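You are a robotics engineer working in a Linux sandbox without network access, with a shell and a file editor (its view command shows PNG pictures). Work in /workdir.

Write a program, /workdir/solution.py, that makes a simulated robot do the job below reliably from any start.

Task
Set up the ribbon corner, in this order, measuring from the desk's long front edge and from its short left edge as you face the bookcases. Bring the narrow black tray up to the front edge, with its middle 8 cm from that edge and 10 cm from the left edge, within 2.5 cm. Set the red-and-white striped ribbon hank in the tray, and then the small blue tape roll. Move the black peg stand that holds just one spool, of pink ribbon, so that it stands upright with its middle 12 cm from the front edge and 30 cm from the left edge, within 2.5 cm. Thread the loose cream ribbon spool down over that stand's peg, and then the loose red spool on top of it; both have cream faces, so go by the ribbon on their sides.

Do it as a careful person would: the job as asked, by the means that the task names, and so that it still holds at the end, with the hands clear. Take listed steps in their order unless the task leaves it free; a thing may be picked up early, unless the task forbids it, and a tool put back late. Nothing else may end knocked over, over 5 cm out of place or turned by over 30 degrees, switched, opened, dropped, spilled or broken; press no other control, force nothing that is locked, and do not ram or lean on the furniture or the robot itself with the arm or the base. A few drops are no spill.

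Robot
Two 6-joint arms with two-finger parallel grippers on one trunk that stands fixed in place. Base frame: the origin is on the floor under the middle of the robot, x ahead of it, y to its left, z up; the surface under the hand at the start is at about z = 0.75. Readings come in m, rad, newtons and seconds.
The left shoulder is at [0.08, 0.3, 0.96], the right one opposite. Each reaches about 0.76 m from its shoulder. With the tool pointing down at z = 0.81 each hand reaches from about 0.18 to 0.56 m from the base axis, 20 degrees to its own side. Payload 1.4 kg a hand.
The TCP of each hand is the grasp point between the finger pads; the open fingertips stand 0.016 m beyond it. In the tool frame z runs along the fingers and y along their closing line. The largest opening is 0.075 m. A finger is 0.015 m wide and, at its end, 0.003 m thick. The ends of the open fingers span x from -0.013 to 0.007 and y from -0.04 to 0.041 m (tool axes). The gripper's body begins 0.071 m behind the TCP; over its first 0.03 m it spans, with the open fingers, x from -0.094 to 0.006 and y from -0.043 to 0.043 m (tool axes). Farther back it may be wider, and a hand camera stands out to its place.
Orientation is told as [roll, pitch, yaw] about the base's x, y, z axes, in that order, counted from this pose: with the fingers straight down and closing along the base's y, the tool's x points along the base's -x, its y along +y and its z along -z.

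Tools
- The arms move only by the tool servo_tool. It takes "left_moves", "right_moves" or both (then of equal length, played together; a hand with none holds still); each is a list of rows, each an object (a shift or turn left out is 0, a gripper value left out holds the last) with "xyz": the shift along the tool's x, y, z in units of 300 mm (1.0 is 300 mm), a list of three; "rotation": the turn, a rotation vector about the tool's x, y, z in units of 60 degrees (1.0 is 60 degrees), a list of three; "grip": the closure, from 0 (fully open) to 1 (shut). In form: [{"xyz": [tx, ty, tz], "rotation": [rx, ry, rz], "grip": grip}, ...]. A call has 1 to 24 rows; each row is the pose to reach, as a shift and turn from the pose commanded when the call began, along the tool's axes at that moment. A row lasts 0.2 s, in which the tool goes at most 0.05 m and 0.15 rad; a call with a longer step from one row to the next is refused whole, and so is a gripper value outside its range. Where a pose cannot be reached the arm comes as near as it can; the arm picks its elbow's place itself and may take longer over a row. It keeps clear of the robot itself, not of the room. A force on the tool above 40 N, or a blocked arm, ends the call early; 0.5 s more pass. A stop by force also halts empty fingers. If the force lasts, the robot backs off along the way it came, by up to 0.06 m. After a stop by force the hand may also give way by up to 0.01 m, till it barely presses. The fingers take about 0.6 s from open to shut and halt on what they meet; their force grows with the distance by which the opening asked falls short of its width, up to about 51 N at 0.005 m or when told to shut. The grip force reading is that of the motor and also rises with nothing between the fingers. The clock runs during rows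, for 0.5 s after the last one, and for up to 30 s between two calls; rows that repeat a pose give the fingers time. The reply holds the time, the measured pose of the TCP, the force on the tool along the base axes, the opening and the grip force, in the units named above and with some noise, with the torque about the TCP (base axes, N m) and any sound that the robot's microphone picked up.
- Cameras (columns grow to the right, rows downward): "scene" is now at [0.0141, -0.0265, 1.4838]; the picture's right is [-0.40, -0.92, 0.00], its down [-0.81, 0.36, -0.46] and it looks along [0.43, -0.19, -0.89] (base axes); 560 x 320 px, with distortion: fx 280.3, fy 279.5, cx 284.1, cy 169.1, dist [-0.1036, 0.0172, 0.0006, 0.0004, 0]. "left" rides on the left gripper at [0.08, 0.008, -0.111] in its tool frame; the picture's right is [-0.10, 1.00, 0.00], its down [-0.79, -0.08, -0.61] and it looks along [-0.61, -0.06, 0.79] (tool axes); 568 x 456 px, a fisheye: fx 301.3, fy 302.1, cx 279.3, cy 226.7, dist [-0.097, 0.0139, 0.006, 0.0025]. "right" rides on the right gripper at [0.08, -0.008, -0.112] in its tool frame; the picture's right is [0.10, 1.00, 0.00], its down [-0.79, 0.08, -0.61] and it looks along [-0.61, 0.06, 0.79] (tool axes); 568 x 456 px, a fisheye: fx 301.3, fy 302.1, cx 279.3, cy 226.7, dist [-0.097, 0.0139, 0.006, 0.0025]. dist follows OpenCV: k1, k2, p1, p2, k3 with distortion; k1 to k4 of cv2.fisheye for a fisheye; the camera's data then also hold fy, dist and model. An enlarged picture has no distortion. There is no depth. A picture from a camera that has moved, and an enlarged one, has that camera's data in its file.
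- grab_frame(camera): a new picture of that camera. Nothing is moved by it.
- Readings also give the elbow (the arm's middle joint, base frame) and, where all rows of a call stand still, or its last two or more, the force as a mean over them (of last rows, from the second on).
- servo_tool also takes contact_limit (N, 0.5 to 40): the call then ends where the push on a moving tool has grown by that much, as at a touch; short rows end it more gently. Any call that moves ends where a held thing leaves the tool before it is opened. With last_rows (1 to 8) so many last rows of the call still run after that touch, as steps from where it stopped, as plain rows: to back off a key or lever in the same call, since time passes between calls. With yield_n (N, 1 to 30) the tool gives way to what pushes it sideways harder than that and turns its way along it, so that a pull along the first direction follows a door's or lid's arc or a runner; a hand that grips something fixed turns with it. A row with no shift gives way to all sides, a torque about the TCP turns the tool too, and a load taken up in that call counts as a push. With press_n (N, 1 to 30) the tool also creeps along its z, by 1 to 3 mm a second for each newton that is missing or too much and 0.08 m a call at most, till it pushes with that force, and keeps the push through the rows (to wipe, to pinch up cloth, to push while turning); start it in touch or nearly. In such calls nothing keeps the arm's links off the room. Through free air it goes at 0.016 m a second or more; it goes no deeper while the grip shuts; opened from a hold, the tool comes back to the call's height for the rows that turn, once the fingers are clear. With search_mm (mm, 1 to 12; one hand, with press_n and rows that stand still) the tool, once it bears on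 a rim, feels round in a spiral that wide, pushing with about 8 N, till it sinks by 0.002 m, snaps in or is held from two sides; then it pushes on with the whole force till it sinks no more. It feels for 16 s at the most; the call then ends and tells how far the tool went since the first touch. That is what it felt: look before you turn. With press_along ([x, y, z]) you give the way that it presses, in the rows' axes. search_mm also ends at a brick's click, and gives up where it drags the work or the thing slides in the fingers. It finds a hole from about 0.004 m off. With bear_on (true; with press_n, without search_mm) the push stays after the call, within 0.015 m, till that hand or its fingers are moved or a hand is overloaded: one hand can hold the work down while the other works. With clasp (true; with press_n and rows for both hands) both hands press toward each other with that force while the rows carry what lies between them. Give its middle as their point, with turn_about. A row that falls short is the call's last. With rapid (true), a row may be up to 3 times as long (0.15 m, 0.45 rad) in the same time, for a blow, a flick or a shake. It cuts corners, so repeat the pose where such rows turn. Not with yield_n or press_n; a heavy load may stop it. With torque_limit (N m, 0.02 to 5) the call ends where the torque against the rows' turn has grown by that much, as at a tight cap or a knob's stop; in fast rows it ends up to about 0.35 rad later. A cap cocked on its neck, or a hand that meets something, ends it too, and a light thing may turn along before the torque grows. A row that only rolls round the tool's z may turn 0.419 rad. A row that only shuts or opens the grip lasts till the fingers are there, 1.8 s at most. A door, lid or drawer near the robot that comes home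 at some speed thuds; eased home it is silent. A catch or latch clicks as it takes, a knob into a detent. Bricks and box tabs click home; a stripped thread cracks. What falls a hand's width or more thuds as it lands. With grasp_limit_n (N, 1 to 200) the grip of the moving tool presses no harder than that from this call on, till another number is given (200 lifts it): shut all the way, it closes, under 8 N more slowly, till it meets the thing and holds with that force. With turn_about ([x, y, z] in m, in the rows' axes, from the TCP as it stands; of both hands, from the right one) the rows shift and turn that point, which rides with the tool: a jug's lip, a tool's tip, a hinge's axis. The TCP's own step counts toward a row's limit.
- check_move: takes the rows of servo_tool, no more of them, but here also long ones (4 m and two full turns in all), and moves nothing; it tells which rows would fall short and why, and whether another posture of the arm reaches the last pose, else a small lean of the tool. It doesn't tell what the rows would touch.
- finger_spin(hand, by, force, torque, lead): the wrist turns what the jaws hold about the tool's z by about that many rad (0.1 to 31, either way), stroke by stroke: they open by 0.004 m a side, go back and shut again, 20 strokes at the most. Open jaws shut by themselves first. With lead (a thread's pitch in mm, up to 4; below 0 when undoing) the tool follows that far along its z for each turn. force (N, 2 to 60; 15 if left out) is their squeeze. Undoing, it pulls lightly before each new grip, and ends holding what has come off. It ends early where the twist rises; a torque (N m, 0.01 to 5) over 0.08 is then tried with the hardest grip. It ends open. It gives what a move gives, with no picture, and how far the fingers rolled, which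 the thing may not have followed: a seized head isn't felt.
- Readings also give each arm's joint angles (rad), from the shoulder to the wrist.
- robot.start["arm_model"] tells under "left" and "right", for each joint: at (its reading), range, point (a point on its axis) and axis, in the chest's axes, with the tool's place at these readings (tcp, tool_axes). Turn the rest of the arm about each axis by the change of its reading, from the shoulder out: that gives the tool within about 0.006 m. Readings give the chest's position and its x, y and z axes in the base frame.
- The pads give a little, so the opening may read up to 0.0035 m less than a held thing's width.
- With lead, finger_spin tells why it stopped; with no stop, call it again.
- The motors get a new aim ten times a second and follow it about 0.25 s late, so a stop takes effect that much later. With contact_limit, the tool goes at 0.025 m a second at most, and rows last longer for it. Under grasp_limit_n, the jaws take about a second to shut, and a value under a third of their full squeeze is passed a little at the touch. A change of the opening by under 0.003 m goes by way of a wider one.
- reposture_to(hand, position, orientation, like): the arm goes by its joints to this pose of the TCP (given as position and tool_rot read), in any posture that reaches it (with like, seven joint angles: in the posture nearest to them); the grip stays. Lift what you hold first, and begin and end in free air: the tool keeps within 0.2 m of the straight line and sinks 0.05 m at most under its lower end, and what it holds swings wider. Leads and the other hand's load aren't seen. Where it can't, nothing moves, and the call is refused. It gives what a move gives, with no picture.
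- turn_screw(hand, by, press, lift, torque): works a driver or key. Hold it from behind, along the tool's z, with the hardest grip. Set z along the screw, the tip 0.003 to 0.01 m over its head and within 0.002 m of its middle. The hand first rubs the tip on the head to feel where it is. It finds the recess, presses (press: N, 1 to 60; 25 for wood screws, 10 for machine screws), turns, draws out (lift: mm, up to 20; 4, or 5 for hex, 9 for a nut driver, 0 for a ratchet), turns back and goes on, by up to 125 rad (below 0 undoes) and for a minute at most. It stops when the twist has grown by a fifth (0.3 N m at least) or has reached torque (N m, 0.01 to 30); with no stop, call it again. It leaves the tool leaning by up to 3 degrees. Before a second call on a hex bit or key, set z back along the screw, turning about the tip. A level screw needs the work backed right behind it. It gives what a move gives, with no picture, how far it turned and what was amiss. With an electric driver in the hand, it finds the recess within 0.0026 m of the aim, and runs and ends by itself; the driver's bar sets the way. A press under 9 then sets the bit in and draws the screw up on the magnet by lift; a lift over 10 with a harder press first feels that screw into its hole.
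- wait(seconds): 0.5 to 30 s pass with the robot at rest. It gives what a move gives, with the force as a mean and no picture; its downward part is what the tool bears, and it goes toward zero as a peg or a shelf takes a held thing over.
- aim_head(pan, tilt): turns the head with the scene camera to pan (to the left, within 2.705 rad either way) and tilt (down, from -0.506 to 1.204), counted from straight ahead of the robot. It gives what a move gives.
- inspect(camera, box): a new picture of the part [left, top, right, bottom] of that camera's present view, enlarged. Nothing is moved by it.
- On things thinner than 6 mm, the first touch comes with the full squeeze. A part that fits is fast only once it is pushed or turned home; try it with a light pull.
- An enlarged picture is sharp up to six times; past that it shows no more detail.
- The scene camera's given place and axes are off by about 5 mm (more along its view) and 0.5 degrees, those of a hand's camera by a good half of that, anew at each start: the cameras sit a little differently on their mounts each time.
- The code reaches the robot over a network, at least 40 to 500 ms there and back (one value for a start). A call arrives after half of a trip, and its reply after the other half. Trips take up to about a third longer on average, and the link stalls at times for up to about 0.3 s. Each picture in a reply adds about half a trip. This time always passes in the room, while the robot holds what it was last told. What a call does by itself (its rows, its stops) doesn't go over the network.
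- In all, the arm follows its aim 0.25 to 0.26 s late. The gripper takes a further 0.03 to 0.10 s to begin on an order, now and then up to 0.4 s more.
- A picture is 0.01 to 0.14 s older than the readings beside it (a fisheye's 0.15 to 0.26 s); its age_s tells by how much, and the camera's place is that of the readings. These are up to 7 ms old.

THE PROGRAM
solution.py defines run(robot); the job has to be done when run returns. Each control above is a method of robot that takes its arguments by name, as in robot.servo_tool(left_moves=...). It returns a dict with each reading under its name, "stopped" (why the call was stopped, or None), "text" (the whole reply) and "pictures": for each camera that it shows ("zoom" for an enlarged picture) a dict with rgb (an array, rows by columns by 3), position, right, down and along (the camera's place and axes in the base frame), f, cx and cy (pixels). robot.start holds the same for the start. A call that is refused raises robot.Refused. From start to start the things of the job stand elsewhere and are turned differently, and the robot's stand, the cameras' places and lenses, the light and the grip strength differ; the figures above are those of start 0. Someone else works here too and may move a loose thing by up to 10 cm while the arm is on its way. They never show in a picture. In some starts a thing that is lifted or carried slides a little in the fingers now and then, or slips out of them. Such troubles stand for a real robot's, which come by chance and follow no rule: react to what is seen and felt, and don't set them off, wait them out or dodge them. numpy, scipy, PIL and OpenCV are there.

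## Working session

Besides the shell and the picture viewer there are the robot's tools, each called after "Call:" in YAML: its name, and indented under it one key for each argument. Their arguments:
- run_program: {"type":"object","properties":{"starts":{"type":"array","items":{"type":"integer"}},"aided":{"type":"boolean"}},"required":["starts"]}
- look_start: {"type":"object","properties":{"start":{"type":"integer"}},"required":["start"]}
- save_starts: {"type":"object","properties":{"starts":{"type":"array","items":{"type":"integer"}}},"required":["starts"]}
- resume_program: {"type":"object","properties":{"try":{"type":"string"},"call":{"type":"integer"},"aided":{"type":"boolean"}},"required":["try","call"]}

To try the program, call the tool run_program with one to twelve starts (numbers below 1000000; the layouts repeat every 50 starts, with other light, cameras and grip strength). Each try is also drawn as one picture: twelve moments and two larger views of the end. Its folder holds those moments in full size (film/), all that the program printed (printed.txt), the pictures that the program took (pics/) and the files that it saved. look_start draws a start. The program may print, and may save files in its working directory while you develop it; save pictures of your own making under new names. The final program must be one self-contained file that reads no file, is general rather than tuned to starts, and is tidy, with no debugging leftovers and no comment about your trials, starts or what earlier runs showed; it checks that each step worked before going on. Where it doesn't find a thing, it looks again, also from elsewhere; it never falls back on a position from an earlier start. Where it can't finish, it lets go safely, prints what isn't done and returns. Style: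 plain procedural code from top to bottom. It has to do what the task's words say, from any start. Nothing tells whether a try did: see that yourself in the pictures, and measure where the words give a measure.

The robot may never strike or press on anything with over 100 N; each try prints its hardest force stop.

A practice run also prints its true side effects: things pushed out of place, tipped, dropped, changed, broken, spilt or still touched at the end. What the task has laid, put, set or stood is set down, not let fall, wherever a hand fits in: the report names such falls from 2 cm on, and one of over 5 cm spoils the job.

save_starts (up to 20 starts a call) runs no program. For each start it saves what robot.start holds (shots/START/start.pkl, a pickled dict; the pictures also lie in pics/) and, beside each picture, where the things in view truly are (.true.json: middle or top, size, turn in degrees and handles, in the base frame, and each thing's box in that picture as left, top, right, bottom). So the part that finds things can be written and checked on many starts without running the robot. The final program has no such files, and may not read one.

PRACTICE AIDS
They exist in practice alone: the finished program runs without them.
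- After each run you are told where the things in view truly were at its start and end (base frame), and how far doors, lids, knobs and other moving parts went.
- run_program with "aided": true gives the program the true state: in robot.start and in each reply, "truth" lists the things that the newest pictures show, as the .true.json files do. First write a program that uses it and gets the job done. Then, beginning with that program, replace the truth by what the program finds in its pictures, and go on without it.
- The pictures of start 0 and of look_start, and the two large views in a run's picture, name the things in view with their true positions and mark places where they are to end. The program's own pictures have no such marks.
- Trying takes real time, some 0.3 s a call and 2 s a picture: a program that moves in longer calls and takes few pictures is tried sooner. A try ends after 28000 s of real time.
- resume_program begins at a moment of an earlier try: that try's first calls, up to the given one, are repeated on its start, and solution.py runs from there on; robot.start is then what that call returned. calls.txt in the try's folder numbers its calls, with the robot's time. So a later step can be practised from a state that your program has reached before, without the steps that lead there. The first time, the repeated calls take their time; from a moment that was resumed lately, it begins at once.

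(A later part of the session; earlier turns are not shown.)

```bash
cd /workdir; cat dev/p2_fit.py dev/p3_find.py
```

```text
# ---------------------------------------------------------------- shapes and their edges

DARK, RED, BLUE, CREAM = range(4)


def prepared(picture):
    """The picture with its colours measured against the white desk, as four layers."""
    view = dict(picture)
    rgb = cv2.GaussianBlur(picture["rgb"].astype(np.float32), (0, 0), 0.7)
    thinned = rgb[::4, ::4].reshape(-1, 3)
    light = thinned.mean(1)
    bright = thinned[light >= 0.6 * np.percentile(light, 90)]
    tint = bright / np.maximum(bright.mean(1, keepdims=True), 1.0)
    plain = norm(tint - np.median(tint, axis=0))
    view["white"] = np.maximum(np.median(bright[plain <= np.median(plain)], axis=0), 1.0)
    r, g, b = np.moveaxis(rgb / view["white"], -1, 0)
    view["light"] = ((r + g + b) / 3).astype(np.float32)
    view["layers"] = np.stack([1 - view["light"], r - g, b - r, r - (g + b) / 2], -1).astype(np.float32)
    view["hidden"] = np.zeros(r.shape, np.uint8)
    return view


def edge_rows(points, outward, along, layer):
    """One row for each edge point: its place, the way out of the coloured side, the edge's run."""
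    return np.column_stack([points, outward, along, np.full(len(points), layer)])


def silhouette(vertices, eye, spacing, layer):
    """The outline of a convex body as seen from the eye."""
    ahead = unit(vertices.mean(0) - eye)
    rays = (vertices - eye) @ turn_onto(UP, ahead)
    flat = rays[:, :2] / np.maximum(rays[:, 2:], 1e-3)
    loop = vertices[cv2.convexHull((flat * 1000).astype(np.float32), returnPoints=False).ravel()]
    runs = np.roll(loop, -1, axis=0) - loop
    lengths = norm(np.cross(runs, ahead))
    ends = np.cumsum(lengths)
    stations = np.arange(spacing / 2, ends[-1], spacing)
    which = np.searchsorted(ends, stations)
    points = loop[which] + runs[which] * (1 - (ends[which] - stations) / lengths[which])[:, None]
    return edge_rows(points, points - vertices.mean(0), unit(runs[which]), layer)


def circle_edges(radius, z, count, layer, sense=1.0):
    points = ring(radius, z, count)
    radial = points * [1, 1, 0] / radius
    return edge_rows(points, sense * radial, np.cross(UP, radial), layer)


def tray_edges(eye):
    half = TRAY_SIZE / 2
    levels = [(-half[2], TRAY_UNDER), (0.3 * TRAY_UNDER - half[2], 0.3 * TRAY_UNDER), (TRAY_UNDER - half[2], 0.0),
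              (half[2] - TRAY_LIP, 0.0), (half[2], TRAY_LIP)]
    body = [rounded_outline(half[0] - inset, half[1] - inset, TRAY_CORNER - inset, z) for z, inset in levels]
    return silhouette(np.vstack(body), eye, 0.003, DARK)


def roll_edges(eye):
    top = ROLL_HEIGHT / 2 * (1 if eye[2] > 0 else -1)
    body = np.vstack([ring(ROLL_RADIUS, top), ring(ROLL_RADIUS, -top)])
    return np.vstack([silhouette(body, eye, 0.0015, BLUE), circle_edges(ROLL_BORE, top, 40, BLUE, -1.0)])


def hank_edges(eye, slant=STRIPE_SLANT):
    core = HANK_SIZE / 2 - HANK_ROUNDING
    ball = np.vstack([ring(np.cos(a), np.sin(a), 16) for a in np.radians(np.arange(-75, 76, 30))])
    outline = silhouette(np.sign(ball) * core + ball * HANK_ROUNDING, eye, 0.001, RED)
    band = (outline[:, 0] - slant * outline[:, 1] - STRIPE_START) / STRIPE_WIDTH
    rows = [outline[(np.abs(band % 2 - 0.5) < 0.35) & (band > 0) | (band > 6.2)]]
    girth = [(y, s * HANK_SIZE[2] / 2, 0, s) for y in np.linspace(-core[1], core[1], 7) for s in (-1, 1)]
    girth += [(s * HANK_SIZE[1] / 2, z, s, 0) for z in np.linspace(-core[2], core[2], 3) for s in (-1, 1)]
    y, z, normal_y, normal_z = np.array(girth).T
    normals = np.column_stack([0 * y, normal_y, normal_z])
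    for index in range(7):
        points = np.column_stack([STRIPE_START + index * STRIPE_WIDTH + slant * y, y, z])
        outward = np.tile([1.0 if index % 2 else -1.0, 0, 0], (len(y), 1))
        along = unit(np.cross(normals, [1.0, -slant, 0]))
        seen = (np.sum(normals * unit(eye - points), 1) > 0.25) & (np.abs(points[:, 0]) < core[0] + 0.001)
        rows.append(edge_rows(points, outward, along, RED)[seen])
    return np.vstack(rows)


def flipped_hank_edges(eye):
    return hank_edges(eye, -STRIPE_SLANT)


def spool_edges(eye):
    top = SPOOL_HEIGHT / 2 * (1 if eye[2] > 0 else -1)
    return np.vstack([circle_edges(SPOOL_RADIUS, top, 96, CREAM), circle_edges(SPOOL_BORE, top, 24, DARK)])


def peg_edges(eye):
    across = unit(np.cross(UP, eye))
    heights = np.linspace(0.045, STAND_HEIGHT - 0.004, 24)
    rows = [edge_rows(heights[:, None] * UP + s * PEG_RADIUS * across, np.tile(s * across, (24, 1)),
                      np.tile(UP, (24, 1)), DARK) for s in (-1, 1)]
    tip = circle_edges(PEG_RADIUS, STAND_HEIGHT, 24, DARK)
    beyond = -1.0 if eye[2] > STAND_HEIGHT else 1.0
    return np.vstack(rows + [tip[beyond * (tip[:, 3:6] @ unit(eye * [1, 1, 0])) > 0.3]])


def stand_edges(eye):
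    face = circle_edges(SPOOL_RADIUS, STAND_FOOT + SPOOL_HEIGHT, 72, CREAM)
    foot = circle_edges(SPOOL_RADIUS, 0.0, 72, DARK)
    return np.vstack([peg_edges(eye), face, foot[np.sum(foot[:, 3:6] * unit(eye - foot[:, :3]), 1) > 0.2]])


def upper_part(shape):
    """What shows of a shape that lies in the tray."""
    def edges(eye):
        rows = shape(eye)
        return rows[rows[:, 2] > 0.002]
    return edges


# ---------------------------------------------------------------- fitting a shape to a picture

def edges_in_view(view, shape, pose):
    """The shape's visible edge points: places, pixels, outward normals in the picture, layers."""
    rows = shape(apply(inverse(pose), view["position"]))
    points = apply(pose, rows[:, :3])
    pixels = project(view, points)
    outward = project(view, points + 1e-4 * unit(rows[:, 3:6]) @ pose[:3, :3].T) - pixels
    along = unit(project(view, points + 1e-4 * rows[:, 6:9] @ pose[:3, :3].T) - pixels)
    normals = along[:, ::-1] * [1, -1]
    normals *= np.sign(np.sum(normals * outward, 1, keepdims=True))
    seen = in_picture(view, pixels)
    index = np.round(pixels[seen]).astype(int)
    seen[seen] = view["hidden"][index[:, 1], index[:, 0]] == 0
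    return points[seen], pixels[seen], normals[seen], rows[seen, 9].astype(int)


def edge_strength(fall, layers):
    """How well a fall in the four layers suits each point's kind of edge; 1 is a clear edge."""
    kind = layers.reshape((-1,) + (1,) * (fall.ndim - 2))
    faint = np.hypot(fall[..., DARK] / 0.012, fall[..., CREAM] / 0.006)
    return np.select([kind == DARK, kind == RED, kind == BLUE],
                     [fall[..., DARK] / 0.04, fall[..., RED] / 0.035, fall[..., BLUE] / 0.025], faint)


def measure_edges(view, pixels, normals, layers, reach):
    """For each edge point the distance to the picture's edge along its normal, and that edge's strength."""
    steps = np.arange(-np.ceil(reach) - 1.5, np.ceil(reach) + 1.6, 0.5)
    along = normals[:, ::-1] * [1, -1]
    spots = pixels[:, None] + steps[None, :, None] * normals[:, None]
    profile = np.mean([sample(view["layers"], spots + s * along[:, None]) for s in (-1.0, 0.0, 1.0)], axis=0)
    strength = edge_strength((profile[:, :-4] - profile[:, 4:]) / 2, layers)
    steps = steps[3:-3]
    middle = strength[:, 1:-1]
    peaks = np.where((middle >= strength[:, :-2]) & (middle > strength[:, 2:]), np.maximum(middle, 0), 0)
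    best = np.argmax(np.sqrt(peaks) * np.exp(-0.7 * (steps / reach) ** 2), axis=1)
    rows = np.arange(len(best))
    before, peak, after = (strength[rows, best + k] for k in range(3))
    fine = np.clip(0.5 * (before - after) / np.minimum(before - 2 * peak + after, -1e-6), -1, 1)
    return steps[best] + 0.5 * fine, peaks[rows, best]


def pixels_per_metre(view, point):
    across = unit(np.cross(point - view["position"], view["down"]))
    return norm(project(view, point + 1e-3 * across) - project(view, point)) / 1e-3


def fit(view, shape, guess, reach=0.004, tilt=0.08, height=0.02, depth=0.05):
    """Moves a shape until its edges lie on the picture's.

    Tilt, height and depth say how far it may stray from the guess. Returns the pose, the share of
    the shape's edges that the picture confirms, and the pose's covariance (turn, then shift).
    """
    pose = guess
    scale = pixels_per_metre(view, guess[:3, 3])
    ray = unit(guess[:3, 3] - view["position"])
    prior = np.diag([tilt, tilt, 0.3, 0.1, 0.1, height]) ** 2
    prior = np.linalg.inv(prior)
    prior[3:, 3:] += np.outer(ray, ray) / depth ** 2
    share, covariance = 0.0, np.linalg.inv(prior)
    for span in np.maximum(reach * scale * np.array([1, 1, 0.7, 0.5, 0.3, 0.2, 0.1, 0.1]), 2.0):
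        points, pixels, normals, layers = edges_in_view(view, shape, pose)
        if len(points) < 12:
            return pose, 0.0, covariance
        gap, strength = measure_edges(view, pixels, normals, layers, span)
        trust = np.clip(strength - 0.3, 0, 1)
        lever = points - pose[:3, 3]
        motions = [np.cross(axis, lever) for axis in np.eye(3)] + list(np.eye(3))
        slopes = np.column_stack([np.sum((project(view, points + 1e-5 * m) - pixels) * normals, 1) / 1e-5
                                  for m in motions])
        strayed = np.concatenate([turn_vector(pose[:3, :3] @ guess[:3, :3].T), pose[:3, 3] - guess[:3, 3]])
        step = np.zeros(6)
        for width in np.geomspace(span, max(0.2 * span, 0.5), 5):
            weight = trust / (1 + ((gap - slopes @ step) / width) ** 2) ** 2
            covariance = np.linalg.inv(slopes.T @ (slopes * weight[:, None]) + prior)
            step = covariance @ (slopes.T @ (weight * gap) - prior @ strayed)
        pose = frame(turn(step[:3]) @ pose[:3, :3], pose[:3, 3] + step[3:])
        close = np.abs(gap - slopes @ step) < max(0.7, 0.00035 * scale)
        share = np.mean(close & (strength > 0.6))
    return pose, share, covariance


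def slide_to_match(view, shape, guesses, reach):
    """Tries each guess at every shift across the line of sight and returns the best match."""
    centre = guesses[0][:3, 3]
    scale = pixels_per_metre(view, centre)
    shrink = min(1.0, 1000.0 / scale)
    small = cv2.resize(view["layers"], None, fx=shrink, fy=shrink, interpolation=cv2.INTER_AREA)
    small = cv2.GaussianBlur(small, (0, 0), 0.8)
    span = int(reach * scale * shrink) + 1
    falls = [np.pad(-np.gradient(small, axis=axis), ((span, span + 1), (span, span + 1), (0, 0))) for axis in (1, 0)]
    best_score, best = -1.0, guesses[0]
    for guess in guesses:
        _, pixels, normals, layers = edges_in_view(view, shape, guess)
        if len(pixels) < 12:
            continue
        corners = np.round((pixels + 0.5) * shrink - 0.5).astype(int)
        score = np.zeros((2 * span + 1, 2 * span + 1), np.float32)
        for (u, v), normal, layer in zip(corners, normals, layers):
            window = (slice(v, v + 2 * span + 1), slice(u, u + 2 * span + 1))
            fall = normal[0] * falls[0][window] + normal[1] * falls[1][window]
            score += np.tanh(np.maximum(edge_strength(fall[None], layer[None])[0], 0) / 2) * (0.4 if layer == CREAM else 1)
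        score /= len(pixels)
        if score.max() > best_score:
            shift = (np.array(np.unravel_index(np.argmax(score), score.shape))[::-1] - span) / shrink
            ray = sight_line(view, project(view, guess[:3, 3]) + shift)
            before = guess[:3, 3] - view["position"]
            best_score, best = score.max(), frame(guess[:3, :3], view["position"] + ray * norm(before))
    return best


# ---------------------------------------------------------------- finding things in a picture

SHAPES = {"tray": [tray_edges], "hank": [hank_edges, flipped_hank_edges], "roll": [roll_edges],
          "spool": [spool_edges], "stand": [stand_edges]}
REST_HEIGHT = {"tray": TRAY_SIZE[2] / 2, "hank": HANK_SIZE[2] / 2, "roll": ROLL_HEIGHT / 2,
               "spool": SPOOL_HEIGHT / 2, "stand": 0.0}
GOOD_SHARE = {"tray": 0.6, "hank": 0.5, "roll": 0.6, "spool": 0.55, "stand": 0.6}


def kind_of(name):
    return name.split()[-1]


def lies_in(tray, position):
    return tray is not None and np.all(np.abs(apply(inverse(tray), position)) < TRAY_SIZE / 2 + [0, 0, 0.008])


def match(view, kind, guesses, reach, tray=None, tilt=0.08, height=0.02):
    """The best fit of a kind of thing within reach of the guesses, as pose, share and covariance."""
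    results = []
    for shape in SHAPES[kind]:
        if kind != "tray" and lies_in(tray, guesses[0][:3, 3]):
            shape = upper_part(shape)
        guess = slide_to_match(view, shape, guesses, reach)
        if height < 0.01:
            guess = frame(guess[:3, :3], point_at_height(view, project(view, guess[:3, 3]), guesses[0][2, 3]))
        results.append(fit(view, shape, guess, min(reach, 0.006), tilt, height))
    return max(results, key=lambda result: result[1])


def likeness(view, kind, spots):
    """How much the picture looks as if such a thing stood at each of these spots."""
    def layer(which, offsets):
        pixels = project(view, spots[:, None] + offsets)
        usable = in_picture(view, pixels) & (sample(view["hidden"], pixels) == 0)
        return sample(view["layers"], pixels)[..., which] * usable

    if kind == "tray":
        return np.clip(layer(DARK, np.vstack([ring(0.01, 0.0, 4), ring(0.022, 0.0, 8)])) - 0.55, 0, 0.2).mean(1)
    if kind == "roll":
        return np.clip(layer(BLUE, ring(0.015, ROLL_HEIGHT / 2, 12)), 0, 0.25).mean(1)
    if kind == "hank":
        red = np.clip(layer(RED, np.vstack([ring(r, HANK_SIZE[2] / 2, 9) for r in (0.005, 0.012)])), 0, 0.4)
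        return red.mean(1) * red.std(1) * 4
    if kind == "spool":
        top = SPOOL_HEIGHT / 2
        return layer(DARK, ring(0.002, top, 4)).mean(1) - np.sort(layer(DARK, ring(0.014, top, 10)), 1)[:, -2]
    heights = np.linspace(0.045, 0.13, 7)[:, None] * UP
    across = 0.011 * unit(np.cross(UP, view["position"] - spots))[:, None]
    beside = np.maximum(layer(DARK, heights + across), layer(DARK, heights - across))
    foot = layer(DARK, ring(0.02, STAND_FOOT + SPOOL_HEIGHT, 8))
    tip = layer(DARK, np.array([[0, 0, STAND_HEIGHT + 0.02]]))[:, 0]
    return np.clip(layer(DARK, heights) - beside, 0, 0.5).mean(1) - 0.3 * np.clip(np.median(foot, 1), 0, 1) - 0.05 * tip


def search(view, kind, desk, tray=None, tilt=0.01, height=0.002):
    """The poses of the things of a kind that rest on the desk's left end, best first."""
    xs, ys = np.arange(0.0, WORK_AREA[0], 0.004), np.arange(-WORK_AREA[1], 0.0, 0.004)
    grid = np.stack([*np.meshgrid(xs, ys, indexing="ij"), np.full((len(xs), len(ys)), REST_HEIGHT[kind])], -1)
    spots = apply(desk, grid.reshape(-1, 3))
    scores = likeness(view, kind, spots)
    if kind in ("tray", "hank", "roll"):
        scores = cv2.GaussianBlur(scores.reshape(len(xs), len(ys)), (0, 0), 5 if kind == "tray" else 1.5).ravel()
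    yaws = {"tray": [np.arange(-90, 90, 7.5)], "hank": [np.arange(0, 180, 12), np.arange(180, 360, 12)]}.get(kind, [[0]])
    found = []
    for _ in range(8 if kind == "spool" else 4):
        spot = spots[np.argmax(scores)]
        if scores.max() < 0.02:
            break
        scores[norm(spots - spot) < (0.06 if kind == "tray" else 0.03)] = 0
        reach = 0.045 if kind == "tray" else 0.014
        results = [match(view, kind, [upright(spot, yaw) for yaw in np.radians(group)], reach, tray, tilt, height)
                   for group in yaws]
        pose, share, _ = max(results, key=lambda result: result[1])
        if share > GOOD_SHARE[kind] and all(norm(pose[:3, 3] - rival[:3, 3]) > 0.02 for _, rival in found):
            found.append((share, pose))
    return [pose for _, pose in sorted(found, key=lambda result: -result[0])]


def ribbon_redness(view, pose):
    """How red the side of a spool is against its face, or None if the side doesn't show."""
    eye = apply(inverse(pose), view["position"])
    top = SPOOL_HEIGHT / 2 * np.sign(eye[2])
    side = np.vstack([ring(RIBBON_RADIUS, z * top) for z in (-0.6, -0.3, 0.0, 0.3)])
    crossing = side + (eye - side) * ((top - side[:, 2]) / (eye[2] - side[:, 2]))[:, None]
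    facing = np.sum(unit(side * [1, 1, 0]) * (eye - side), 1) > 0
    pixels = project(view, apply(pose, side[facing & (norm(crossing[:, :2]) > SPOOL_RADIUS + 0.0015)]))
    if len(pixels) < 10 or not in_picture(view, pixels).all():
        return None
    rgb = view["rgb"].astype(np.float32)
    ribbon = np.median(sample(rgb, pixels), axis=0) + 1
    face = np.median(sample(rgb, project(view, apply(pose, ring(0.02, top)))), axis=0) + 1
    return np.log(ribbon[0] / ribbon[1]) - np.log(face[0] / face[1])


def top_view(view, image, origin, xs, ys):
    """The picture laid out on the desk's plane, over a grid in the origin's frame, and where it shows."""
    grid = np.stack([*np.meshgrid(xs, ys, indexing="ij"), np.zeros((len(xs), len(ys)))], -1)
    pixels = project(view, apply(origin, grid))
    return sample(image, pixels), in_picture(view, pixels) & (sample(view["hidden"], pixels) == 0)


def sharp_lines(strip, shown):
    """How sharply the colour changes from row to row of a top view; soft shadows count little."""
    strip = cv2.blur(strip, (9, 1))
    bend = norm(3 * (strip[8:-4] - strip[4:-8]) - (strip[12:] - strip[:-12])) * shown[12:] * shown[:-12]
    return np.pad(bend, ((6, 6), (0, 0)))


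def find_desk(view):
    """The desk's frame: origin at the front left corner, x away from the front edge, y to the left."""
    colours = cv2.GaussianBlur(np.log(view["rgb"] + np.float32(8)), (0, 0), 0.6)
    best, origin = 0.0, None
    xs, ys = np.arange(0.36, 0.7, 0.005), np.arange(0.05, 0.5, 0.001)
    for angle in np.radians(np.arange(-10, 10.1, 0.25)):
        strip, shown = top_view(view, colours, upright(DESK_Z * UP, angle), xs, ys)
        scores = np.percentile(sharp_lines(strip.swapaxes(0, 1), shown.T), 35, axis=1)
        if scores.max() > max(best, 0.08):
            best, origin = scores.max(), upright(DESK_Z * UP, angle) @ upright([0, ys[np.argmax(scores)], 0])
    if origin is None:
        return None
    xs = np.arange(0.08, 0.56, 0.001)
    strip, shown = top_view(view, colours, origin, xs, np.arange(-0.009, 0.0095, 0.001))
    left_edge = np.minimum(sharp_lines(strip.swapaxes(0, 1), shown.T).max(0), 0.5 * best)
    lines = np.zeros(len(xs))
    for angle in np.radians(np.arange(-1, 1.1, 0.25)):
        strip, shown = top_view(view, colours, origin @ upright([0, 0, 0], angle), xs, np.arange(-0.42, -0.01, 0.005))
        lines = np.maximum(lines, np.percentile(sharp_lines(strip, shown), 35, axis=1))
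    # Floor boards and patches of sun run like the front edge too: it is the innermost line that ends the left one.
    for row in range(len(xs) - 41, 45, -1):
        if lines[row] > 0.06 and lines[row] == lines[row - 4:row + 5].max():
            if lines[row] > 0.25 or left_edge[row - 45:row - 15].mean() < 0.6 * left_edge[row:row + 40].mean():
                return origin @ upright([xs[row], 0, 0])
    return None


def find_parcels(view, desk):
    """How far each centimetre of the desk lies from the tall pink parcels."""
    xs, ys = np.arange(0.0, 0.9, 0.01), -np.arange(0.0, 0.9, 0.01)
    layers, shown = top_view(view, view["layers"] / np.maximum(view["light"], 0.1)[..., None], desk, xs, ys)
    pink = shown & (layers[..., DARK] < 2.0) & (layers[..., RED] > 0.14) & (layers[..., RED] + layers[..., BLUE] > -0.06)
    pink = cv2.morphologyEx(pink.astype(np.uint8), cv2.MORPH_OPEN, np.ones((5, 5), np.uint8))
    return 0.01 * cv2.distanceTransform(1 - pink, cv2.DIST_L2, 5) - 0.025
```

```bash
cd /workdir; cat dev/p4_arm.py dev/devlog.py dev/p5_move.py
```

```text
# ---------------------------------------------------------------- the arms

SHOULDERS = {"left": np.array([0.06, 0.3, 0.96]), "right": np.array([0.06, -0.3, 0.96])}
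SHOULDER_AHEAD, UPPER_ARM, FOREARM, WRIST = 0.02, 0.264, 0.2522, 0.074
WRIST_IN_TOOL = np.array([-0.0434, 0.0, -0.1666])
JOINT_LOW = np.array([-2.5, -1.5, -0.2, -1.29, -1.53, -2.05])
JOINT_HIGH = np.array([2.5, 2.05, 2.8, 1.77, 1.53, 2.05])
LONGEST_REACH = 0.5135
WIDE_OPEN, GRIP_FORCE = 0.075, 35
PARKED = {"left": np.array([0.33, 0.43, 0.92]), "right": np.array([0.33, -0.43, 0.92])}


def other(side):
    return "left" if side == "right" else "right"


def hand_pose(position, yaw=0.0, pitch=0.0, lean=0.0):
    """The tool with its fingers down, swung forward by the pitch and then turned by the yaw."""
    return frame(Rotation.from_euler("ZXY", [yaw, lean, -pitch]).as_matrix() @ TOOL_DOWN, position)


def hand_numbers(pose):
    yaw, lean, pitch = Rotation.from_matrix(pose[:3, :3] @ TOOL_DOWN).as_euler("ZXY")
    return np.array([*pose[:3, 3], yaw, -pitch, lean])


def poses_between(start, end, step, turn_step):
    first, last = hand_numbers(start), hand_numbers(end)
    count = int(max(norm(last[:3] - first[:3]) / step, norm(last[3:] - first[3:]) / turn_step)) + 1
    return [hand_pose(numbers[:3], *numbers[3:]) for numbers in np.linspace(first, last, count + 1)[1:]]


def pose_from_joints(side, joints):
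    swing, shoulder, elbow, nod, lean, roll = joints
    slopes = np.cumsum([shoulder, elbow, nod])
    lengths = np.array([UPPER_ARM, FOREARM, WRIST])
    wrist = turn(UP * swing) @ [SHOULDER_AHEAD + lengths @ np.sin(slopes), 0, lengths @ np.cos(slopes)]
    rotation = turn(UP * swing) @ Rotation.from_euler("YXZ", [slopes[2] - np.pi, lean, roll]).as_matrix() @ TOOL_DOWN
    return frame(rotation, SHOULDERS[side] + wrist - rotation @ WRIST_IN_TOOL)


def joints_for(side, pose):
    """The joint angles for a tool pose, and how much farther the arm could stretch there."""
    wrist = apply(pose, WRIST_IN_TOOL) - SHOULDERS[side]
    swing = np.arctan2(wrist[1], wrist[0])
    tilt, lean, roll = Rotation.from_matrix(turn(-UP * swing) @ pose[:3, :3] @ TOOL_DOWN).as_euler("YXZ")
    ahead = np.hypot(wrist[0], wrist[1]) - SHOULDER_AHEAD + WRIST * np.sin(tilt)
    above = wrist[2] + WRIST * np.cos(tilt)
    reach = np.hypot(ahead, above)
    elbow = np.arccos((min(reach, LONGEST_REACH) ** 2 - UPPER_ARM ** 2 - FOREARM ** 2) / (2 * UPPER_ARM * FOREARM))
    shoulder = np.arctan2(ahead, above) - np.arctan2(FOREARM * np.sin(elbow), UPPER_ARM + FOREARM * np.cos(elbow))
    return np.array([swing, shoulder, elbow, tilt + np.pi - shoulder - elbow, lean, roll]), LONGEST_REACH - reach


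def corrected(side, errors, reading):
    """Where the tool truly is, given the errors of the arm's six joints and of its place."""
    joints = joints_for(side, reading)[0]
    change = pose_from_joints(side, joints + errors[:6]) @ inverse(pose_from_joints(side, joints))
    return shifted(change @ reading, errors[6:])


def as_read(side, errors, pose):
    """What the readings say when the tool is truly at this pose, and the room that the joints have left."""
    joints, stretch = joints_for(side, shifted(pose, -errors[6:]))
    joints = joints - errors[:6]
    room = min(stretch, 0.1 * np.min(np.minimum(joints - JOINT_LOW, JOINT_HIGH - joints)))
    return pose_from_joints(side, joints), room


# ---------------------------------------------------------------- what takes up room

BODIES = {"tray": [(TRAY_SIZE / 2, TRAY_CORNER, 0.0)],
          "hank": [(HANK_SIZE / 2, HANK_ROUNDING, 0.0)],
          "roll": [(np.array([ROLL_RADIUS, ROLL_RADIUS, ROLL_HEIGHT / 2]), ROLL_RADIUS, 0.0)],
          "spool": [(np.array([SPOOL_RADIUS, SPOOL_RADIUS, SPOOL_HEIGHT / 2]), SPOOL_RADIUS, 0.0)],
          "stand": [(np.array([SPOOL_RADIUS, SPOOL_RADIUS, STACK_BASE / 2]), SPOOL_RADIUS, STACK_BASE / 2),
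                    (np.array([PEG_RADIUS, PEG_RADIUS, STAND_HEIGHT / 2]), PEG_RADIUS, STAND_HEIGHT / 2)]}


def block(first, last, counts):
    """Points on the skin of a block between two rectangles, each given as x, x, y, y, z."""
    u, v, w = np.meshgrid(*(np.linspace(0, 1, count) for count in counts), indexing="ij")
    skin = (u % 1 == 0) | (v % 1 == 0) | (w % 1 == 0)
    x0, x1, y0, y1, z = (np.array(first) + w[skin][:, None] * np.subtract(last, first)).T
    return np.column_stack([x0 + u[skin] * (x1 - x0), y0 + v[skin] * (y1 - y0), z])


def finger_parts(opening):
    inner = opening / 2
    finger = np.vstack([block((-0.007, 0.007, inner, inner + 0.003, 0.016), (-0.03, 0.007, inner, inner + 0.008, -0.004), (4, 2, 4)),
                        block((-0.04, 0.007, inner, inner + 0.011, -0.012), (-0.094, 0.007, inner, inner + 0.025, -0.053), (8, 2, 5)),
                        block((-0.094, 0.007, inner, inner + 0.025, -0.06), (-0.094, 0.007, inner, inner + 0.025, -0.07), (8, 2, 2))])
    return [finger, finger * [1, -1, 1]]


def hand_parts(side):
    """The gripper's body, its motor and wrist, the camera's stalk and the camera, in the tool's frame."""
    y = 0.008 if side == "left" else -0.008
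    return [block((-0.094, 0.006, -0.05, 0.05, -0.066), (-0.094, 0.006, -0.05, 0.05, -0.1), (10, 10, 4)),
            np.vstack([ring(0.036, z, 18) + [WRIST_IN_TOOL[0], 0, 0] for z in np.arange(-0.11, -0.26, -0.013)]),
            block((-0.01, 0.07, y - 0.01, y + 0.01, -0.113), (-0.01, 0.07, y - 0.01, y + 0.01, -0.135), (8, 3, 3)),
            block((0.07, 0.096, y - 0.013, y + 0.013, -0.108), (0.07, 0.098, y - 0.013, y + 0.013, -0.136), (3, 3, 3))]


HAND_PARTS = {side: hand_parts(side) for side in SHOULDERS}


def thing_parts(name):
    parts = []
    for half, radius, middle in BODIES[kind_of(name)]:
        outline = rounded_outline(half[0], half[1], radius, 0.0)
        sides = np.linspace(outline, np.roll(outline, 1, axis=0), 1 if half[1] == radius else 10, endpoint=False)
        outline = sides.reshape(-1, 3)[::1 if half[1] == radius else 2]
        parts.append(np.vstack([outline + UP * z for z in np.linspace(middle - half[2], middle + half[2], 2 + int(half[2] / 0.01))]))
    return parts


def distance_to(name, pose, points):
    """How near the points come to a thing."""
    local = apply(inverse(pose), points)
    nearest = np.inf
    for half, radius, middle in BODIES[kind_of(name)]:
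        beyond = np.maximum(np.abs(local - UP * middle) - half + [radius, radius, 0], 0)
        beside = np.maximum(np.hypot(beyond[:, 0], beyond[:, 1]) - radius, 0)
        nearest = min(nearest, np.hypot(beside, beyond[:, 2]).min())
    return nearest


import time as _time
_DEV = {"log": open("dev_log.txt", "w"), "n": 0, "cell": None, "t0": _time.time()}
np.set_printoptions(precision=4, suppress=True, linewidth=200)
def note(text):
    cell = _DEV["cell"]
    _DEV["log"].write(f"{cell['reply'].get('t', 0) if cell else 0:6.1f} {text}\n"); _DEV["log"].flush()
def note_things(cell):
    for name, pose in cell["things"].items():
        note(f"  = {name} {np.round(pose[:3, 3], 4)} yaw {np.degrees(yaw_of(pose)):.1f} rel {np.round(apply(inverse(cell['desk']), pose[:3, 3])[:2], 4)}")
def snap(view, kind, pose, text, shape=None):
    key = id(view["rgb"])
    if _DEV.get("key") != key:
        _DEV["n"] += 1; _DEV["key"] = key; _DEV["keep"] = view["rgb"]; _DEV["line"] = 0
        _DEV["im"] = view["rgb"][..., ::-1].copy()
        cv2.putText(_DEV["im"], f"{_DEV['n']} t={_DEV['cell']['reply'].get('t', 0):.0f}", (3, _DEV["im"].shape[0] - 5), 0, 0.5, (0, 255, 255), 1)
    im = _DEV["im"]
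    for u in edges_in_view(view, shape or SHAPES[kind][0], pose)[1][::2]:
        cv2.circle(im, tuple(int(a) for a in np.round(u * 16)), 12, (0, 255, 0), -1, cv2.LINE_AA, 4)
    _DEV["line"] += 1
    cv2.putText(im, text, (3, 14 * _DEV["line"]), 0, 0.45, (0, 0, 0), 3); cv2.putText(im, text, (3, 14 * _DEV["line"]), 0, 0.45, (0, 255, 255), 1)
    cv2.imwrite(f"snap_{_DEV['n']:03d}.jpg", im)
    note(f"    snap {_DEV['n']} {text}")


# ---------------------------------------------------------------- moving

class Setback(Exception):
    """A step did not work out; the hands let go and the desk is looked at anew."""


def read_pose(reply, side):
    rotation = Rotation.from_euler("xyz", reply[f"{side}_tool_rot"]).as_matrix()
    return frame(rotation @ TOOL_DOWN, reply[f"{side}_position"])


def tool_pose(cell, side):
    return corrected(side, cell[side]["errors"], read_pose(cell["reply"], side))


def opening_of(cell, side):
    return cell["reply"][f"{side}_opening"]


def hand_in_room(cell, side):
    tool = tool_pose(cell, side)
    return [apply(tool, part) for part in finger_parts(opening_of(cell, side)) + HAND_PARTS[side]]


def thing_in_room(cell, name):
    return [apply(cell["things"][name], part) for part in thing_parts(name)]


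def update_load(cell, side):
    """What a hand holds goes where the hand goes."""
    tool = tool_pose(cell, side)
    for name, in_hand in cell[side]["load"].items():
        cell["things"][name] = tool @ in_hand


def send(cell, side, rows, **options):
    cell["reply"] = cell["robot"].servo_tool(**{f"{side}_moves": rows}, **options)
    update_load(cell, side)
    if cell["reply"]["stopped"]:
        raise Setback(f"the {side} hand was stopped: {cell['reply']['stopped']}")


def play(cell, side, poses):
    """Takes the tool through these poses, one row each."""
    here = inverse(read_pose(cell["reply"], side))
    steps = [here @ as_read(side, cell[side]["errors"], pose)[0] for pose in poses]
    send(cell, side, [{"xyz": (step[:3, 3] / 0.3).tolist(), "rotation": (turn_vector(step[:3, :3]) * 3 / np.pi).tolist()}
                      for step in steps])


def set_opening(cell, side, opening):
    send(cell, side, [{"grip": float(np.clip(1 - opening / WIDE_OPEN, 0, 1))}], grasp_limit_n=GRIP_FORCE)


def within_reach(cell, side, pose):
    return corrected(side, cell[side]["errors"], as_read(side, cell[side]["errors"], pose)[0])


def move_to(cell, side, target, step=0.03):
    """Goes straight to a pose, taking up the arm's sag and drift every few rows."""
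    for _ in range(12):
        poses = poses_between(tool_pose(cell, side), target, step, 0.11)
        if len(poses) <= 9:
            return play(cell, side, poses + poses[-1:])
        play(cell, side, poses[:min(8, len(poses) // 2)])
    raise Setback(f"the {side} hand does not get on")


def settle(cell, side, target, tolerance=0.001, tries=6):
    """Nudges the tool until its readings say that it is there; returns how far it still is off."""
    target = within_reach(cell, side, target)
    for attempt in range(tries + 1):
        tool = tool_pose(cell, side)
        miss = target[:3, 3] - tool[:3, 3]
        twist = norm(turn_vector(target[:3, :3] @ tool[:3, :3].T))
        if attempt == tries or (norm(miss * [1, 1, 0.6]) < tolerance and twist < 20 * tolerance):
            note(f"  settle {side} n={attempt} miss={np.round(miss * 1e3, 1)} twist={np.degrees(twist):.1f}")  #DEV
            return miss
        move_to(cell, side, target, 0.01)


# ---------------------------------------------------------------- keeping clear

def room_around(cell, points, ignoring=()):
    """How near the points come to the things, to the parcels and to the robot's trunk."""
    gaps = [distance_to(name, pose, points) for name, pose in cell["things"].items() if name not in ignoring]
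    gaps.append(np.min(points[:, 0] - np.where(points[:, 2] < 0.88, 0.16, 0.125)))
    on_desk = apply(inverse(cell["desk"]), points)
    to_parcels = sample(cell["parcels"], np.column_stack([-on_desk[:, 1], on_desk[:, 0]]) / 0.01)
    gaps.append(np.min(np.maximum(to_parcels, on_desk[:, 2] - PARCEL_HEIGHT)))
    return min(gaps)


def route_room(cell, side, stops, least):
    """The narrowest gap on the way through these stops; gives up once it is under the least."""
    arm = cell[side]
    points = np.vstack(finger_parts(opening_of(cell, side)) + HAND_PARTS[side]
                       + [apply(in_hand, part) for name, in_hand in arm["load"].items() for part in thing_parts(name)])
    other_hand = cKDTree(np.vstack(hand_in_room(cell, other(side))))
    narrowest = np.inf
    for pose in stops[:1] + [pose for a, b in zip(stops, stops[1:]) for pose in poses_between(a, b, 0.02, 0.15)]:
        reading, room = as_read(side, arm["errors"], pose)
        placed = apply(corrected(side, arm["errors"], reading), points)
        narrowest = min(narrowest, room + 0.04, room_around(cell, placed, arm["load"]), placed[:, 2].min() - DESK_Z,
                        other_hand.query(placed[::4], distance_upper_bound=0.1)[0].min() - 0.02)
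        if narrowest < least:
            break
    return narrowest


def travel(cell, side, target):
    """Goes up, across and down to a pose; a load is carried as low as the way allows."""
    start = tool_pose(cell, side)
    wanted = 0.02 if cell[side]["has looked"] else 0.04
    first, last = hand_numbers(start), hand_numbers(target)
    middle, aside = (first + last)[:2] / 2, unit(np.cross(UP, last[:3] - first[:3]))[:2]
    detours = [middle + aside * offset for offset in (0, -0.07, 0.07, -0.14, 0.14)] + [(first[0], last[1]), (last[0], first[1])]
    routes = []
    for rise, via in product(np.arange(0, 0.24, 0.015), detours):
        z = max(first[2], last[2]) + rise
        stops = [hand_pose([*place, z], *angles) for place, angles in
                 ((first[:2], first[3:]), (via, (first + last)[3:] / 2), (last[:2], last[3:]))]
        on_desk = apply(inverse(cell["desk"]), stops[1][:3, 3])
        if via is detours[0] or not cell[side]["load"] or (on_desk[0] > 0.04 and on_desk[1] < -0.04):
            length = norm(via - first[:2]) + norm(via - last[:2])
            routes.append((length + rise * (4.0 if cell[side]["load"] else 0.7), stops[::2] if via is detours[0] else stops))
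    best_cost, best = np.inf, None
    for cost, stops in sorted(routes, key=lambda route: route[0]):
        if cost >= best_cost:
            break
        least = max(0.003, wanted * (1 - np.sqrt(min(best_cost - cost, 2.0) / 2.0)))
        room = route_room(cell, side, stops, least)
        if room >= least:
            best_cost, best = cost + 2.0 * max(0, 1 - room / wanted) ** 2, stops
    if best is None:
        raise Setback(f"there is no clear way for the {side} hand")
    note(f" travel {side} to {np.round(last, 3)} z={best[0][2, 3]:.3f} stops={len(best)} cost={best_cost:.2f}")  #DEV
    for stop in best + [target]:
        tool = tool_pose(cell, side)
        if norm(stop[:3, 3] - tool[:3, 3]) > 0.004 or norm(stop[:3, :3] - tool[:3, :3]).max() > 0.03:
            move_to(cell, side, stop, 0.02 if cell[side]["load"] else 0.03)


def park(cell, side):
    if norm(tool_pose(cell, side)[:3, 3] - PARKED[side]) > 0.04:
        travel(cell, side, hand_pose(PARKED[side]))
```

```bash
cd /workdir; cat dev/p6_look.py dev/p7_plan.py
```

```text
# ---------------------------------------------------------------- looking

def take_picture(cell, camera, around=None):
    """A new picture, enlarged to the given points if any, with the hands marked as hidden."""
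    if around is None:
        picture = cell["robot"].grab_frame(camera=camera)["pictures"][camera]
    else:
        lens = cell["scene lens"] if camera == "scene" else moved_view(cell[camera]["lens"], tool_pose(cell, camera))
        size = np.array(lens["rgb"].shape[1::-1])
        pixels = np.clip(project(lens, around), 0, size)
        form = size / size[1] if camera == "scene" else np.ones(2)
        half = form * np.clip(np.max(np.ptp(pixels, axis=0) / form) / 2 + 4, size[1] / 12, size[1] / 2 - 1)
        middle = np.clip((pixels.min(0) + pixels.max(0)) / 2, half, size - half)
        box = [int(value) for value in (*(middle - half), *(middle + half))]
        picture = cell["robot"].inspect(camera=camera, box=box)["pictures"]["zoom"]
    view = prepared(picture)
    if camera != "scene":
        lens = cell[camera]["lens"]
        reading = frame(camera_axes(view).T, view["position"]) @ inverse(frame(camera_axes(lens).T, lens["position"]))
        view["tool"] = corrected(camera, cell[camera]["errors"], reading)
        view = moved_view(view, view["tool"] @ inverse(reading))
        hide(view, [apply(view["tool"], part) for part in finger_parts(opening_of(cell, camera)) + HAND_PARTS[camera][:2]])
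    for side in SHOULDERS:
        if side != camera:
            hide(view, hand_in_room(cell, side))
    return view


def is_threaded(cell, name):
    things = cell["things"]
    return (kind_of(name) == "spool" and name in things and "stand" in things
            and norm(things[name][:2, 3] - things["stand"][:2, 3]) < 0.012 and things[name][2, 3] > DESK_Z + STACK_BASE)


def riders_on(cell, name):
    """The things that go along when this one is moved."""
    things = cell["things"]
    if name == "tray":
        return [rider for rider in ("hank", "roll") if rider in things and lies_in(things["tray"], things[rider][:3, 3])]
    return [rider for rider in things if name == "stand" and is_threaded(cell, rider)]


def record(cell, name, pose):
    """Notes a thing as resting at a pose, on the desk or in the tray."""
    things, kind = cell["things"], kind_of(name)
    floor = TRAY_FLOOR if kind in ("hank", "roll") and lies_in(things.get("tray"), pose[:3, 3]) else 0.0
    pose = upright([*pose[:2, 3], DESK_Z + floor + REST_HEIGHT[kind]], yaw_of(pose) if kind in ("tray", "hank") else 0.0)
    for rider in riders_on(cell, name) if name in things else []:
        things[rider] = pose @ inverse(things[name]) @ things[rider]
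    things[name] = pose


def follow(cell, view, name, reach, tilt=0.08, height=0.02):
    """Seeks a known thing near its last pose; returns its pose and covariance, or None."""
    kind, pose = kind_of(name), cell["things"][name]
    view = dict(view, hidden=view["hidden"].copy())
    covers = [*cell["left"]["load"], *cell["right"]["load"]] if name not in (*cell["left"]["load"], *cell["right"]["load"]) else []
    for cover in covers + riders_on(cell, name):
        hide(view, thing_in_room(cell, cover))
    shape = SHAPES[kind][0]
    if len(edges_in_view(view, shape, pose)[0]) < 0.25 * len(shape(apply(inverse(pose), view["position"]))):
        return None
    pose, share, covariance = match(view, kind, [pose], reach, cell["things"].get("tray"), tilt, height)
    snap(view, kind, pose, f"{name} {share:.2f}")  #DEV
    return (pose, covariance) if share > GOOD_SHARE[kind] else None


def learn_errors(cell, side, reading, sightings):
    """Corrects an arm's joint errors by the known things that its camera sees (a Kalman filter)."""
    arm = cell[side]
    joints = joints_for(side, reading)[0]
    drift = 0.003 ** 2 + (0.012 * np.minimum(np.abs(joints - arm["joints"]), 1.0)) ** 2
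    arm["spread"] = arm["spread"] + np.diag([*drift, 0.001 ** 2, 0.001 ** 2, 0.0003 ** 2])
    arm["joints"] = joints
    tool = corrected(side, arm["errors"], reading)
    for name in sorted(sightings, key=lambda name: norm((tool @ sightings[name][0] - cell["things"][name])[:2, 3])):
        (in_tool, covariance), known = sightings[name], cell["things"][name]
        seen = corrected(side, arm["errors"], reading) @ in_tool
        nudged = [corrected(side, arm["errors"] + 1e-4 * one, reading) @ in_tool for one in np.eye(9)]
        slopes = np.array([[*turn_vector(pose[:3, :3] @ seen[:3, :3].T), *(pose - seen)[:3, 3]] for pose in nudged]).T / 1e-4
        misfit = np.array([*turn_vector(turn_onto(seen[:3, 2], UP)), *(known - seen)[:3, 3]])
        tilt = 0.06 if name in ("hank", "roll") else 0.01
        noise = covariance + np.diag([tilt, tilt, 1.0, 0.002, 0.002, 0.001]) ** 2
        expected = slopes @ arm["spread"] @ slopes.T + noise
        for rows in ([0, 1, 3, 4, 5], [0, 1, 5]):
            weights = np.linalg.inv(expected[np.ix_(rows, rows)])
            if misfit[rows] @ weights @ misfit[rows] < 20:
                gain = arm["spread"] @ slopes[rows].T @ weights
                arm["errors"] = arm["errors"] + gain @ misfit[rows]
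                arm["spread"] = arm["spread"] - gain @ slopes[rows] @ arm["spread"]
                arm["has looked"] = True
                break
        note(f"   {name}: tilt {np.round(np.degrees(misfit[:2]), 1)} pos {np.round(misfit[3:] * 1e3, 1)} rows={len(rows)} chi={misfit[rows] @ weights @ misfit[rows]:.0f}")  #DEV


def look(cell, side):
    """Measures what a hand's camera sees, and its load; returns the poses as they were seen."""
    arm = cell[side]
    view = take_picture(cell, side)
    reading = as_read(side, arm["errors"], view["tool"])[0]
    sightings, seen = {}, {}
    for name in list(arm["load"])[:1]:
        result = follow(cell, view, name, 0.012)
        if result:
            slide = inverse(view["tool"]) @ result[0] @ inverse(arm["load"][name])
            note(f"   in hand {name}: {np.round(((slide @ arm['load'][name]) - arm['load'][name])[:3, 3] * 1e3, 1)} rot {np.round(np.degrees(turn_vector(slide[:3, :3])), 1)} at {np.round((slide @ arm['load'][name])[:3, 3] * 1e3, 1)}")  #DEV
            arm["load"] = {carried: slide @ in_hand for carried, in_hand in arm["load"].items()}
            update_load(cell, side)
            seen[name] = result[0]
    for name, pose in cell["things"].items():
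        resting = name not in (*arm["load"], *cell[other(side)]["load"]) and not is_threaded(cell, name)
        if resting and norm(pose[:3, 3] - view["position"]) < (0.27 if name in ("hank", "roll") else 0.4):
            result = follow(cell, view, name, 0.02 if arm["has looked"] else 0.035)
            if result:
                sightings[name] = (inverse(view["tool"]) @ result[0], result[1])
    learn_errors(cell, side, reading, sightings)
    for name in sorted(sightings, key=lambda name: name != "tray"):
        seen[name] = corrected(side, arm["errors"], reading) @ sightings[name][0]
        record(cell, name, seen[name])
    update_load(cell, side)
    note(f"  look {side}: {list(seen)} errors {np.round(np.degrees(arm['errors'][:6]), 1)} {np.round(arm['errors'][6:] * 1e3, 1)}")  #DEV
    return seen


def spool_name(cell, view, pose):
    """Which spool this is, by the ribbon on its side."""
    redness = ribbon_redness(view, pose)
    if "tool" not in view and (redness is None or 0.04 < redness < 0.25):
        view = take_picture(cell, "scene", apply(pose, thing_parts("spool")[0]))
        redness = ribbon_redness(view, fit(view, spool_edges, pose, tilt=0.01, height=0.002)[0])
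    note(f"  redness {redness}")  #DEV
    if redness is None or 0.07 < redness < 0.2:
        return None
    return "red spool" if redness > 0.1 else "cream spool"


def seek(cell, view, missing):
    """Searches a picture for the missing things and strikes those that it finds off the list."""
    things = cell["things"]
    leeway = (0.06, 0.02) if "tool" in view else (0.01, 0.002)
    for kind in ("tray", "stand", "roll", "hank", "spool"):
        if not any(kind_of(name) == kind for name in missing):
            continue
        unknown = dict(view, hidden=view["hidden"].copy())
        for name in things:
            if name not in missing and name != "tray":
                hide(unknown, thing_in_room(cell, name))
        for pose in search(unknown, kind, cell["desk"], things.get("tray"), *leeway):
            snap(view, kind, pose, f"found {kind}")  #DEV
            name = spool_name(cell, view, pose) if kind == "spool" else kind
            if name in missing:
                record(cell, name, pose)
                missing.remove(name)


def work_area(cell, xs=(-0.06, WORK_AREA[0] - 0.06), ys=(0.05, 0.04 - WORK_AREA[1])):
    return apply(cell["desk"], [[x, y, 0.0] for x in xs for y in ys])


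def survey(cell):
    """Finds all things anew: from the head, then in closer pictures, then with the hands' cameras."""
    for side in SHOULDERS:
        park(cell, side)
    view = take_picture(cell, "scene", work_area(cell))
    missing = []
    for name in NAMES:
        if not is_threaded(cell, name):
            result = name in cell["things"] and follow(cell, view, name, 0.02, 0.01, 0.002)
            if result:
                record(cell, name, result[0])
            else:
                missing.append(name)
    seek(cell, view, missing)
    for xs, ys in product(((-0.03, 0.2), (0.15, 0.4), (0.33, WORK_AREA[0])), ((0.03, -0.38), (-0.3, -WORK_AREA[1]))):
        if missing:
            seek(cell, take_picture(cell, "scene", work_area(cell, xs, ys)), missing)
    for x, y in LOOKOUTS:
        if missing:
            side = "left" if y > -0.25 else "right"
            travel(cell, side, hand_pose(apply(cell["desk"], [x, y, 0.17]), 0.0, 0.3))
            look(cell, side)
            seek(cell, take_picture(cell, side), missing)
            park(cell, side)
    for name in missing:
        cell["things"].pop(name, None)
    note_things(cell)  #DEV


def get_bearings(cell):
    """Clears the view, turns the head to the desk and finds its corner and the parcels on it."""
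    for side in SHOULDERS:
        move_to(cell, side, shifted(tool_pose(cell, side), UP * 0.04))
        move_to(cell, side, hand_pose(PARKED[side]))
    for pan, tilt in ((0.0, 1.0), (0.25, 1.15), (-0.25, 0.9)):
        cell["reply"] = cell["robot"].aim_head(pan=pan, tilt=tilt)
        view = cell["scene lens"] = take_picture(cell, "scene")
        cell["desk"] = find_desk(view)
        if cell["desk"] is not None:
            closer = find_desk(take_picture(cell, "scene", work_area(cell, (-0.08, 0.42), (0.06, -0.45))))
            note(f"desk raw {cell['desk'][:2, 3]} {yaw_of(cell['desk']):.3f} closer {None if closer is None else (closer[:2, 3], round(yaw_of(closer), 3))}")  #DEV
            if closer is not None and norm(closer[:3, 3] - cell["desk"][:3, 3]) < 0.025:
                cell["desk"] = closer
            cell["parcels"] = find_parcels(view, cell["desk"])
            return
    raise Setback("the desk's corner was not found")


# ---------------------------------------------------------------- choosing a grip

def grip_at(spot, yaw, pitch):
    """The tool with its fingertips round a spot, their lowest corner at the spot's height."""
    pose = hand_pose(np.zeros(3), yaw, pitch)
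    tips = apply(pose, [[x, 0, 0.016] for x in (0.007 * np.clip(pitch / 0.5, -1, 1), -0.007, 0.007)])
    return shifted(pose, spot - np.array([*tips[0, :2], tips[:, 2].min()]))


def grips_for(name):
    """Ways to hold a thing: the tool's pose in its frame, the width held, the opening before, a cost."""
    kind = kind_of(name)
    low = 0.003 - REST_HEIGHT[kind]
    forward = np.radians([0, 15, 28, 38, 45, 50])
    around = np.radians(np.arange(0, 360, 15))
    along, across = (0.0, np.pi), (np.pi / 2, -np.pi / 2)
    if kind == "tray":
        end = TRAY_SIZE[1] / 2 - TRAY_WALL / 2
        ways = [([0, 0, low], across, forward[:3], TRAY_SIZE[0], WIDE_OPEN, 0.0)]
        ways += [([x, y, low + TRAY_FLOOR], along, forward, TRAY_WALL, 0.026, 0.6 + 20 * abs(x))
                 for x in (-0.01, 0.0, 0.01) for y in (-end, end)]
    elif kind == "hank":
        ways = [([0, 0, low], along, forward, HANK_SIZE[1], 0.046, 0.0), ([0, 0, low], across, forward, HANK_SIZE[0], 0.066, 0.5)]
    elif kind == "roll":
        ways = [([0, 0, low], around, forward, 2 * ROLL_RADIUS, 0.054, 0.0)]
    elif kind == "spool":
        ways = [([0, 0, low], around, [-0.35, -0.28, *forward[:5]], 2 * SPOOL_RADIUS, WIDE_OPEN, 0.0)]
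    else:
        ways = [([0, 0, STAND_HEIGHT - 0.035], around, forward[1:], 2 * PEG_RADIUS, 0.04, 0.0)]
    return [{"tool": grip_at(spot, yaw, pitch), "width": width, "opening": opening, "cost": cost + max(pitch, 0) ** 2}
            for spot, yaws, pitches, width, opening, cost in ways for yaw in yaws for pitch in pitches]


def posture_cost(cell, side, tool, opening, touched, rise=0.025):
    """How awkward a pose is for an arm; infinite where it is out of reach or something is in the way."""
    room = min(as_read(side, cell[side]["errors"], shifted(tool, UP * z))[1] for z in (0.0, rise))
    if room < 0:
        return np.inf
    fingers = np.vstack(finger_parts(opening))
    body = apply(tool, np.vstack(HAND_PARTS[side] + [fingers[fingers[:, 2] < -0.04]]))
    gap = min(room_around(cell, apply(tool, fingers), touched), room_around(cell, body, touched[:1]),
              room_around(cell, body[:-np.sum(fingers[:, 2] < -0.04)], touched[:1]), body[:, 2].min() - DESK_Z - 0.003)
    if gap < 0.004:
        return np.inf
    return 3 * max(0, 1 - room / 0.035) ** 2 + 4 * max(0, 1 - gap / 0.022) ** 2


def plan_transfer(cell, name, goals, suits=None, support=None, rise=0.025):
    """The best hand, grip and goal for moving a thing in one go, or None; goals are (pose, cost)."""
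    thing = cell["things"][name]
    picks = [(grip["cost"] + posture_cost(cell, side, thing @ grip["tool"], grip["opening"], [name]), side, grip)
             for side in SHOULDERS for grip in grips_for(name)]
    best_cost, best, known = np.inf, None, {}
    for pick_cost, side, grip in sorted(picks, key=lambda pick: pick[0]):
        if pick_cost >= best_cost:
            break
        for goal, goal_cost in goals:
            tool = goal @ grip["tool"]
            if pick_cost + goal_cost >= best_cost or (suits and not suits(side, tool, grip["width"])):
                continue
            key = (side, *np.round(tool[:3].ravel(), 4))
            if key not in known:
                known[key] = posture_cost(cell, side, tool, min(grip["width"] + 0.01, WIDE_OPEN), [name, support], rise)
            twist = abs(hand_numbers(tool)[3] - hand_numbers(thing @ grip["tool"])[3])
            cost = pick_cost + goal_cost + known[key] + 0.1 * twist
            if cost < best_cost:
                best_cost, best = cost, dict(grip, name=name, side=side, goal=goal, cost=cost)
    note(f" plan {name}: cost {best_cost:.2f} " + ("" if best is None else f"{best['side']} pick {np.round(hand_numbers(thing @ best['tool']), 3)} place {np.round(hand_numbers(best['goal'] @ best['tool']), 3)} width {best['width']}"))  #DEV
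    return best


def turned_goals(name, pose, cost=0.0):
    """A goal in all the turns that come to the same for this thing."""
    yaws = (0, 180) if name in ("tray", "hank") else np.arange(0, 360, 15)
    return [(pose @ upright(np.zeros(3), yaw), cost) for yaw in np.radians(yaws)]


def goal_pose(cell, name):
    return cell["desk"] @ upright([*GOALS[name], REST_HEIGHT[name]])


def free_spots(cell, name):
    """Handy places on the desk to set a thing aside, clear of the other things and of their goals."""
    outline = np.vstack(thing_parts(name))
    carried = [name, *riders_on(cell, name)]
    spots = []
    for x, y in product(np.arange(0.07, 0.33, 0.03), np.arange(-0.53, -0.05, 0.03)):
        pose = cell["desk"] @ upright([x, y, REST_HEIGHT[kind_of(name)]])
        points = apply(pose, outline)
        gaps = [distance_to(placed, goal_pose(cell, placed), points) for placed in GOALS if placed != name]
        gap = min(*gaps, room_around(cell, points, carried), -apply(inverse(cell["desk"]), points)[:, 1].max())
        shift = norm(pose[:2, 3] - cell["things"][name][:2, 3])
        if gap > 0.02:
            spots.append((pose, 30 * max(0, 0.06 - gap) + 2 * shift + 8 * abs(pose[0, 3] - 0.43)))
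    spots = sorted(spots, key=lambda spot: spot[1])[:8]
    yaws = (0, 30, -30, 60, -60) if name in ("tray", "hank") else (0,)
    return [goal for (pose, cost), yaw in product(spots, np.radians(yaws))
            for goal in turned_goals(name, pose @ upright(np.zeros(3), yaw), cost + 2 * abs(yaw))]
```

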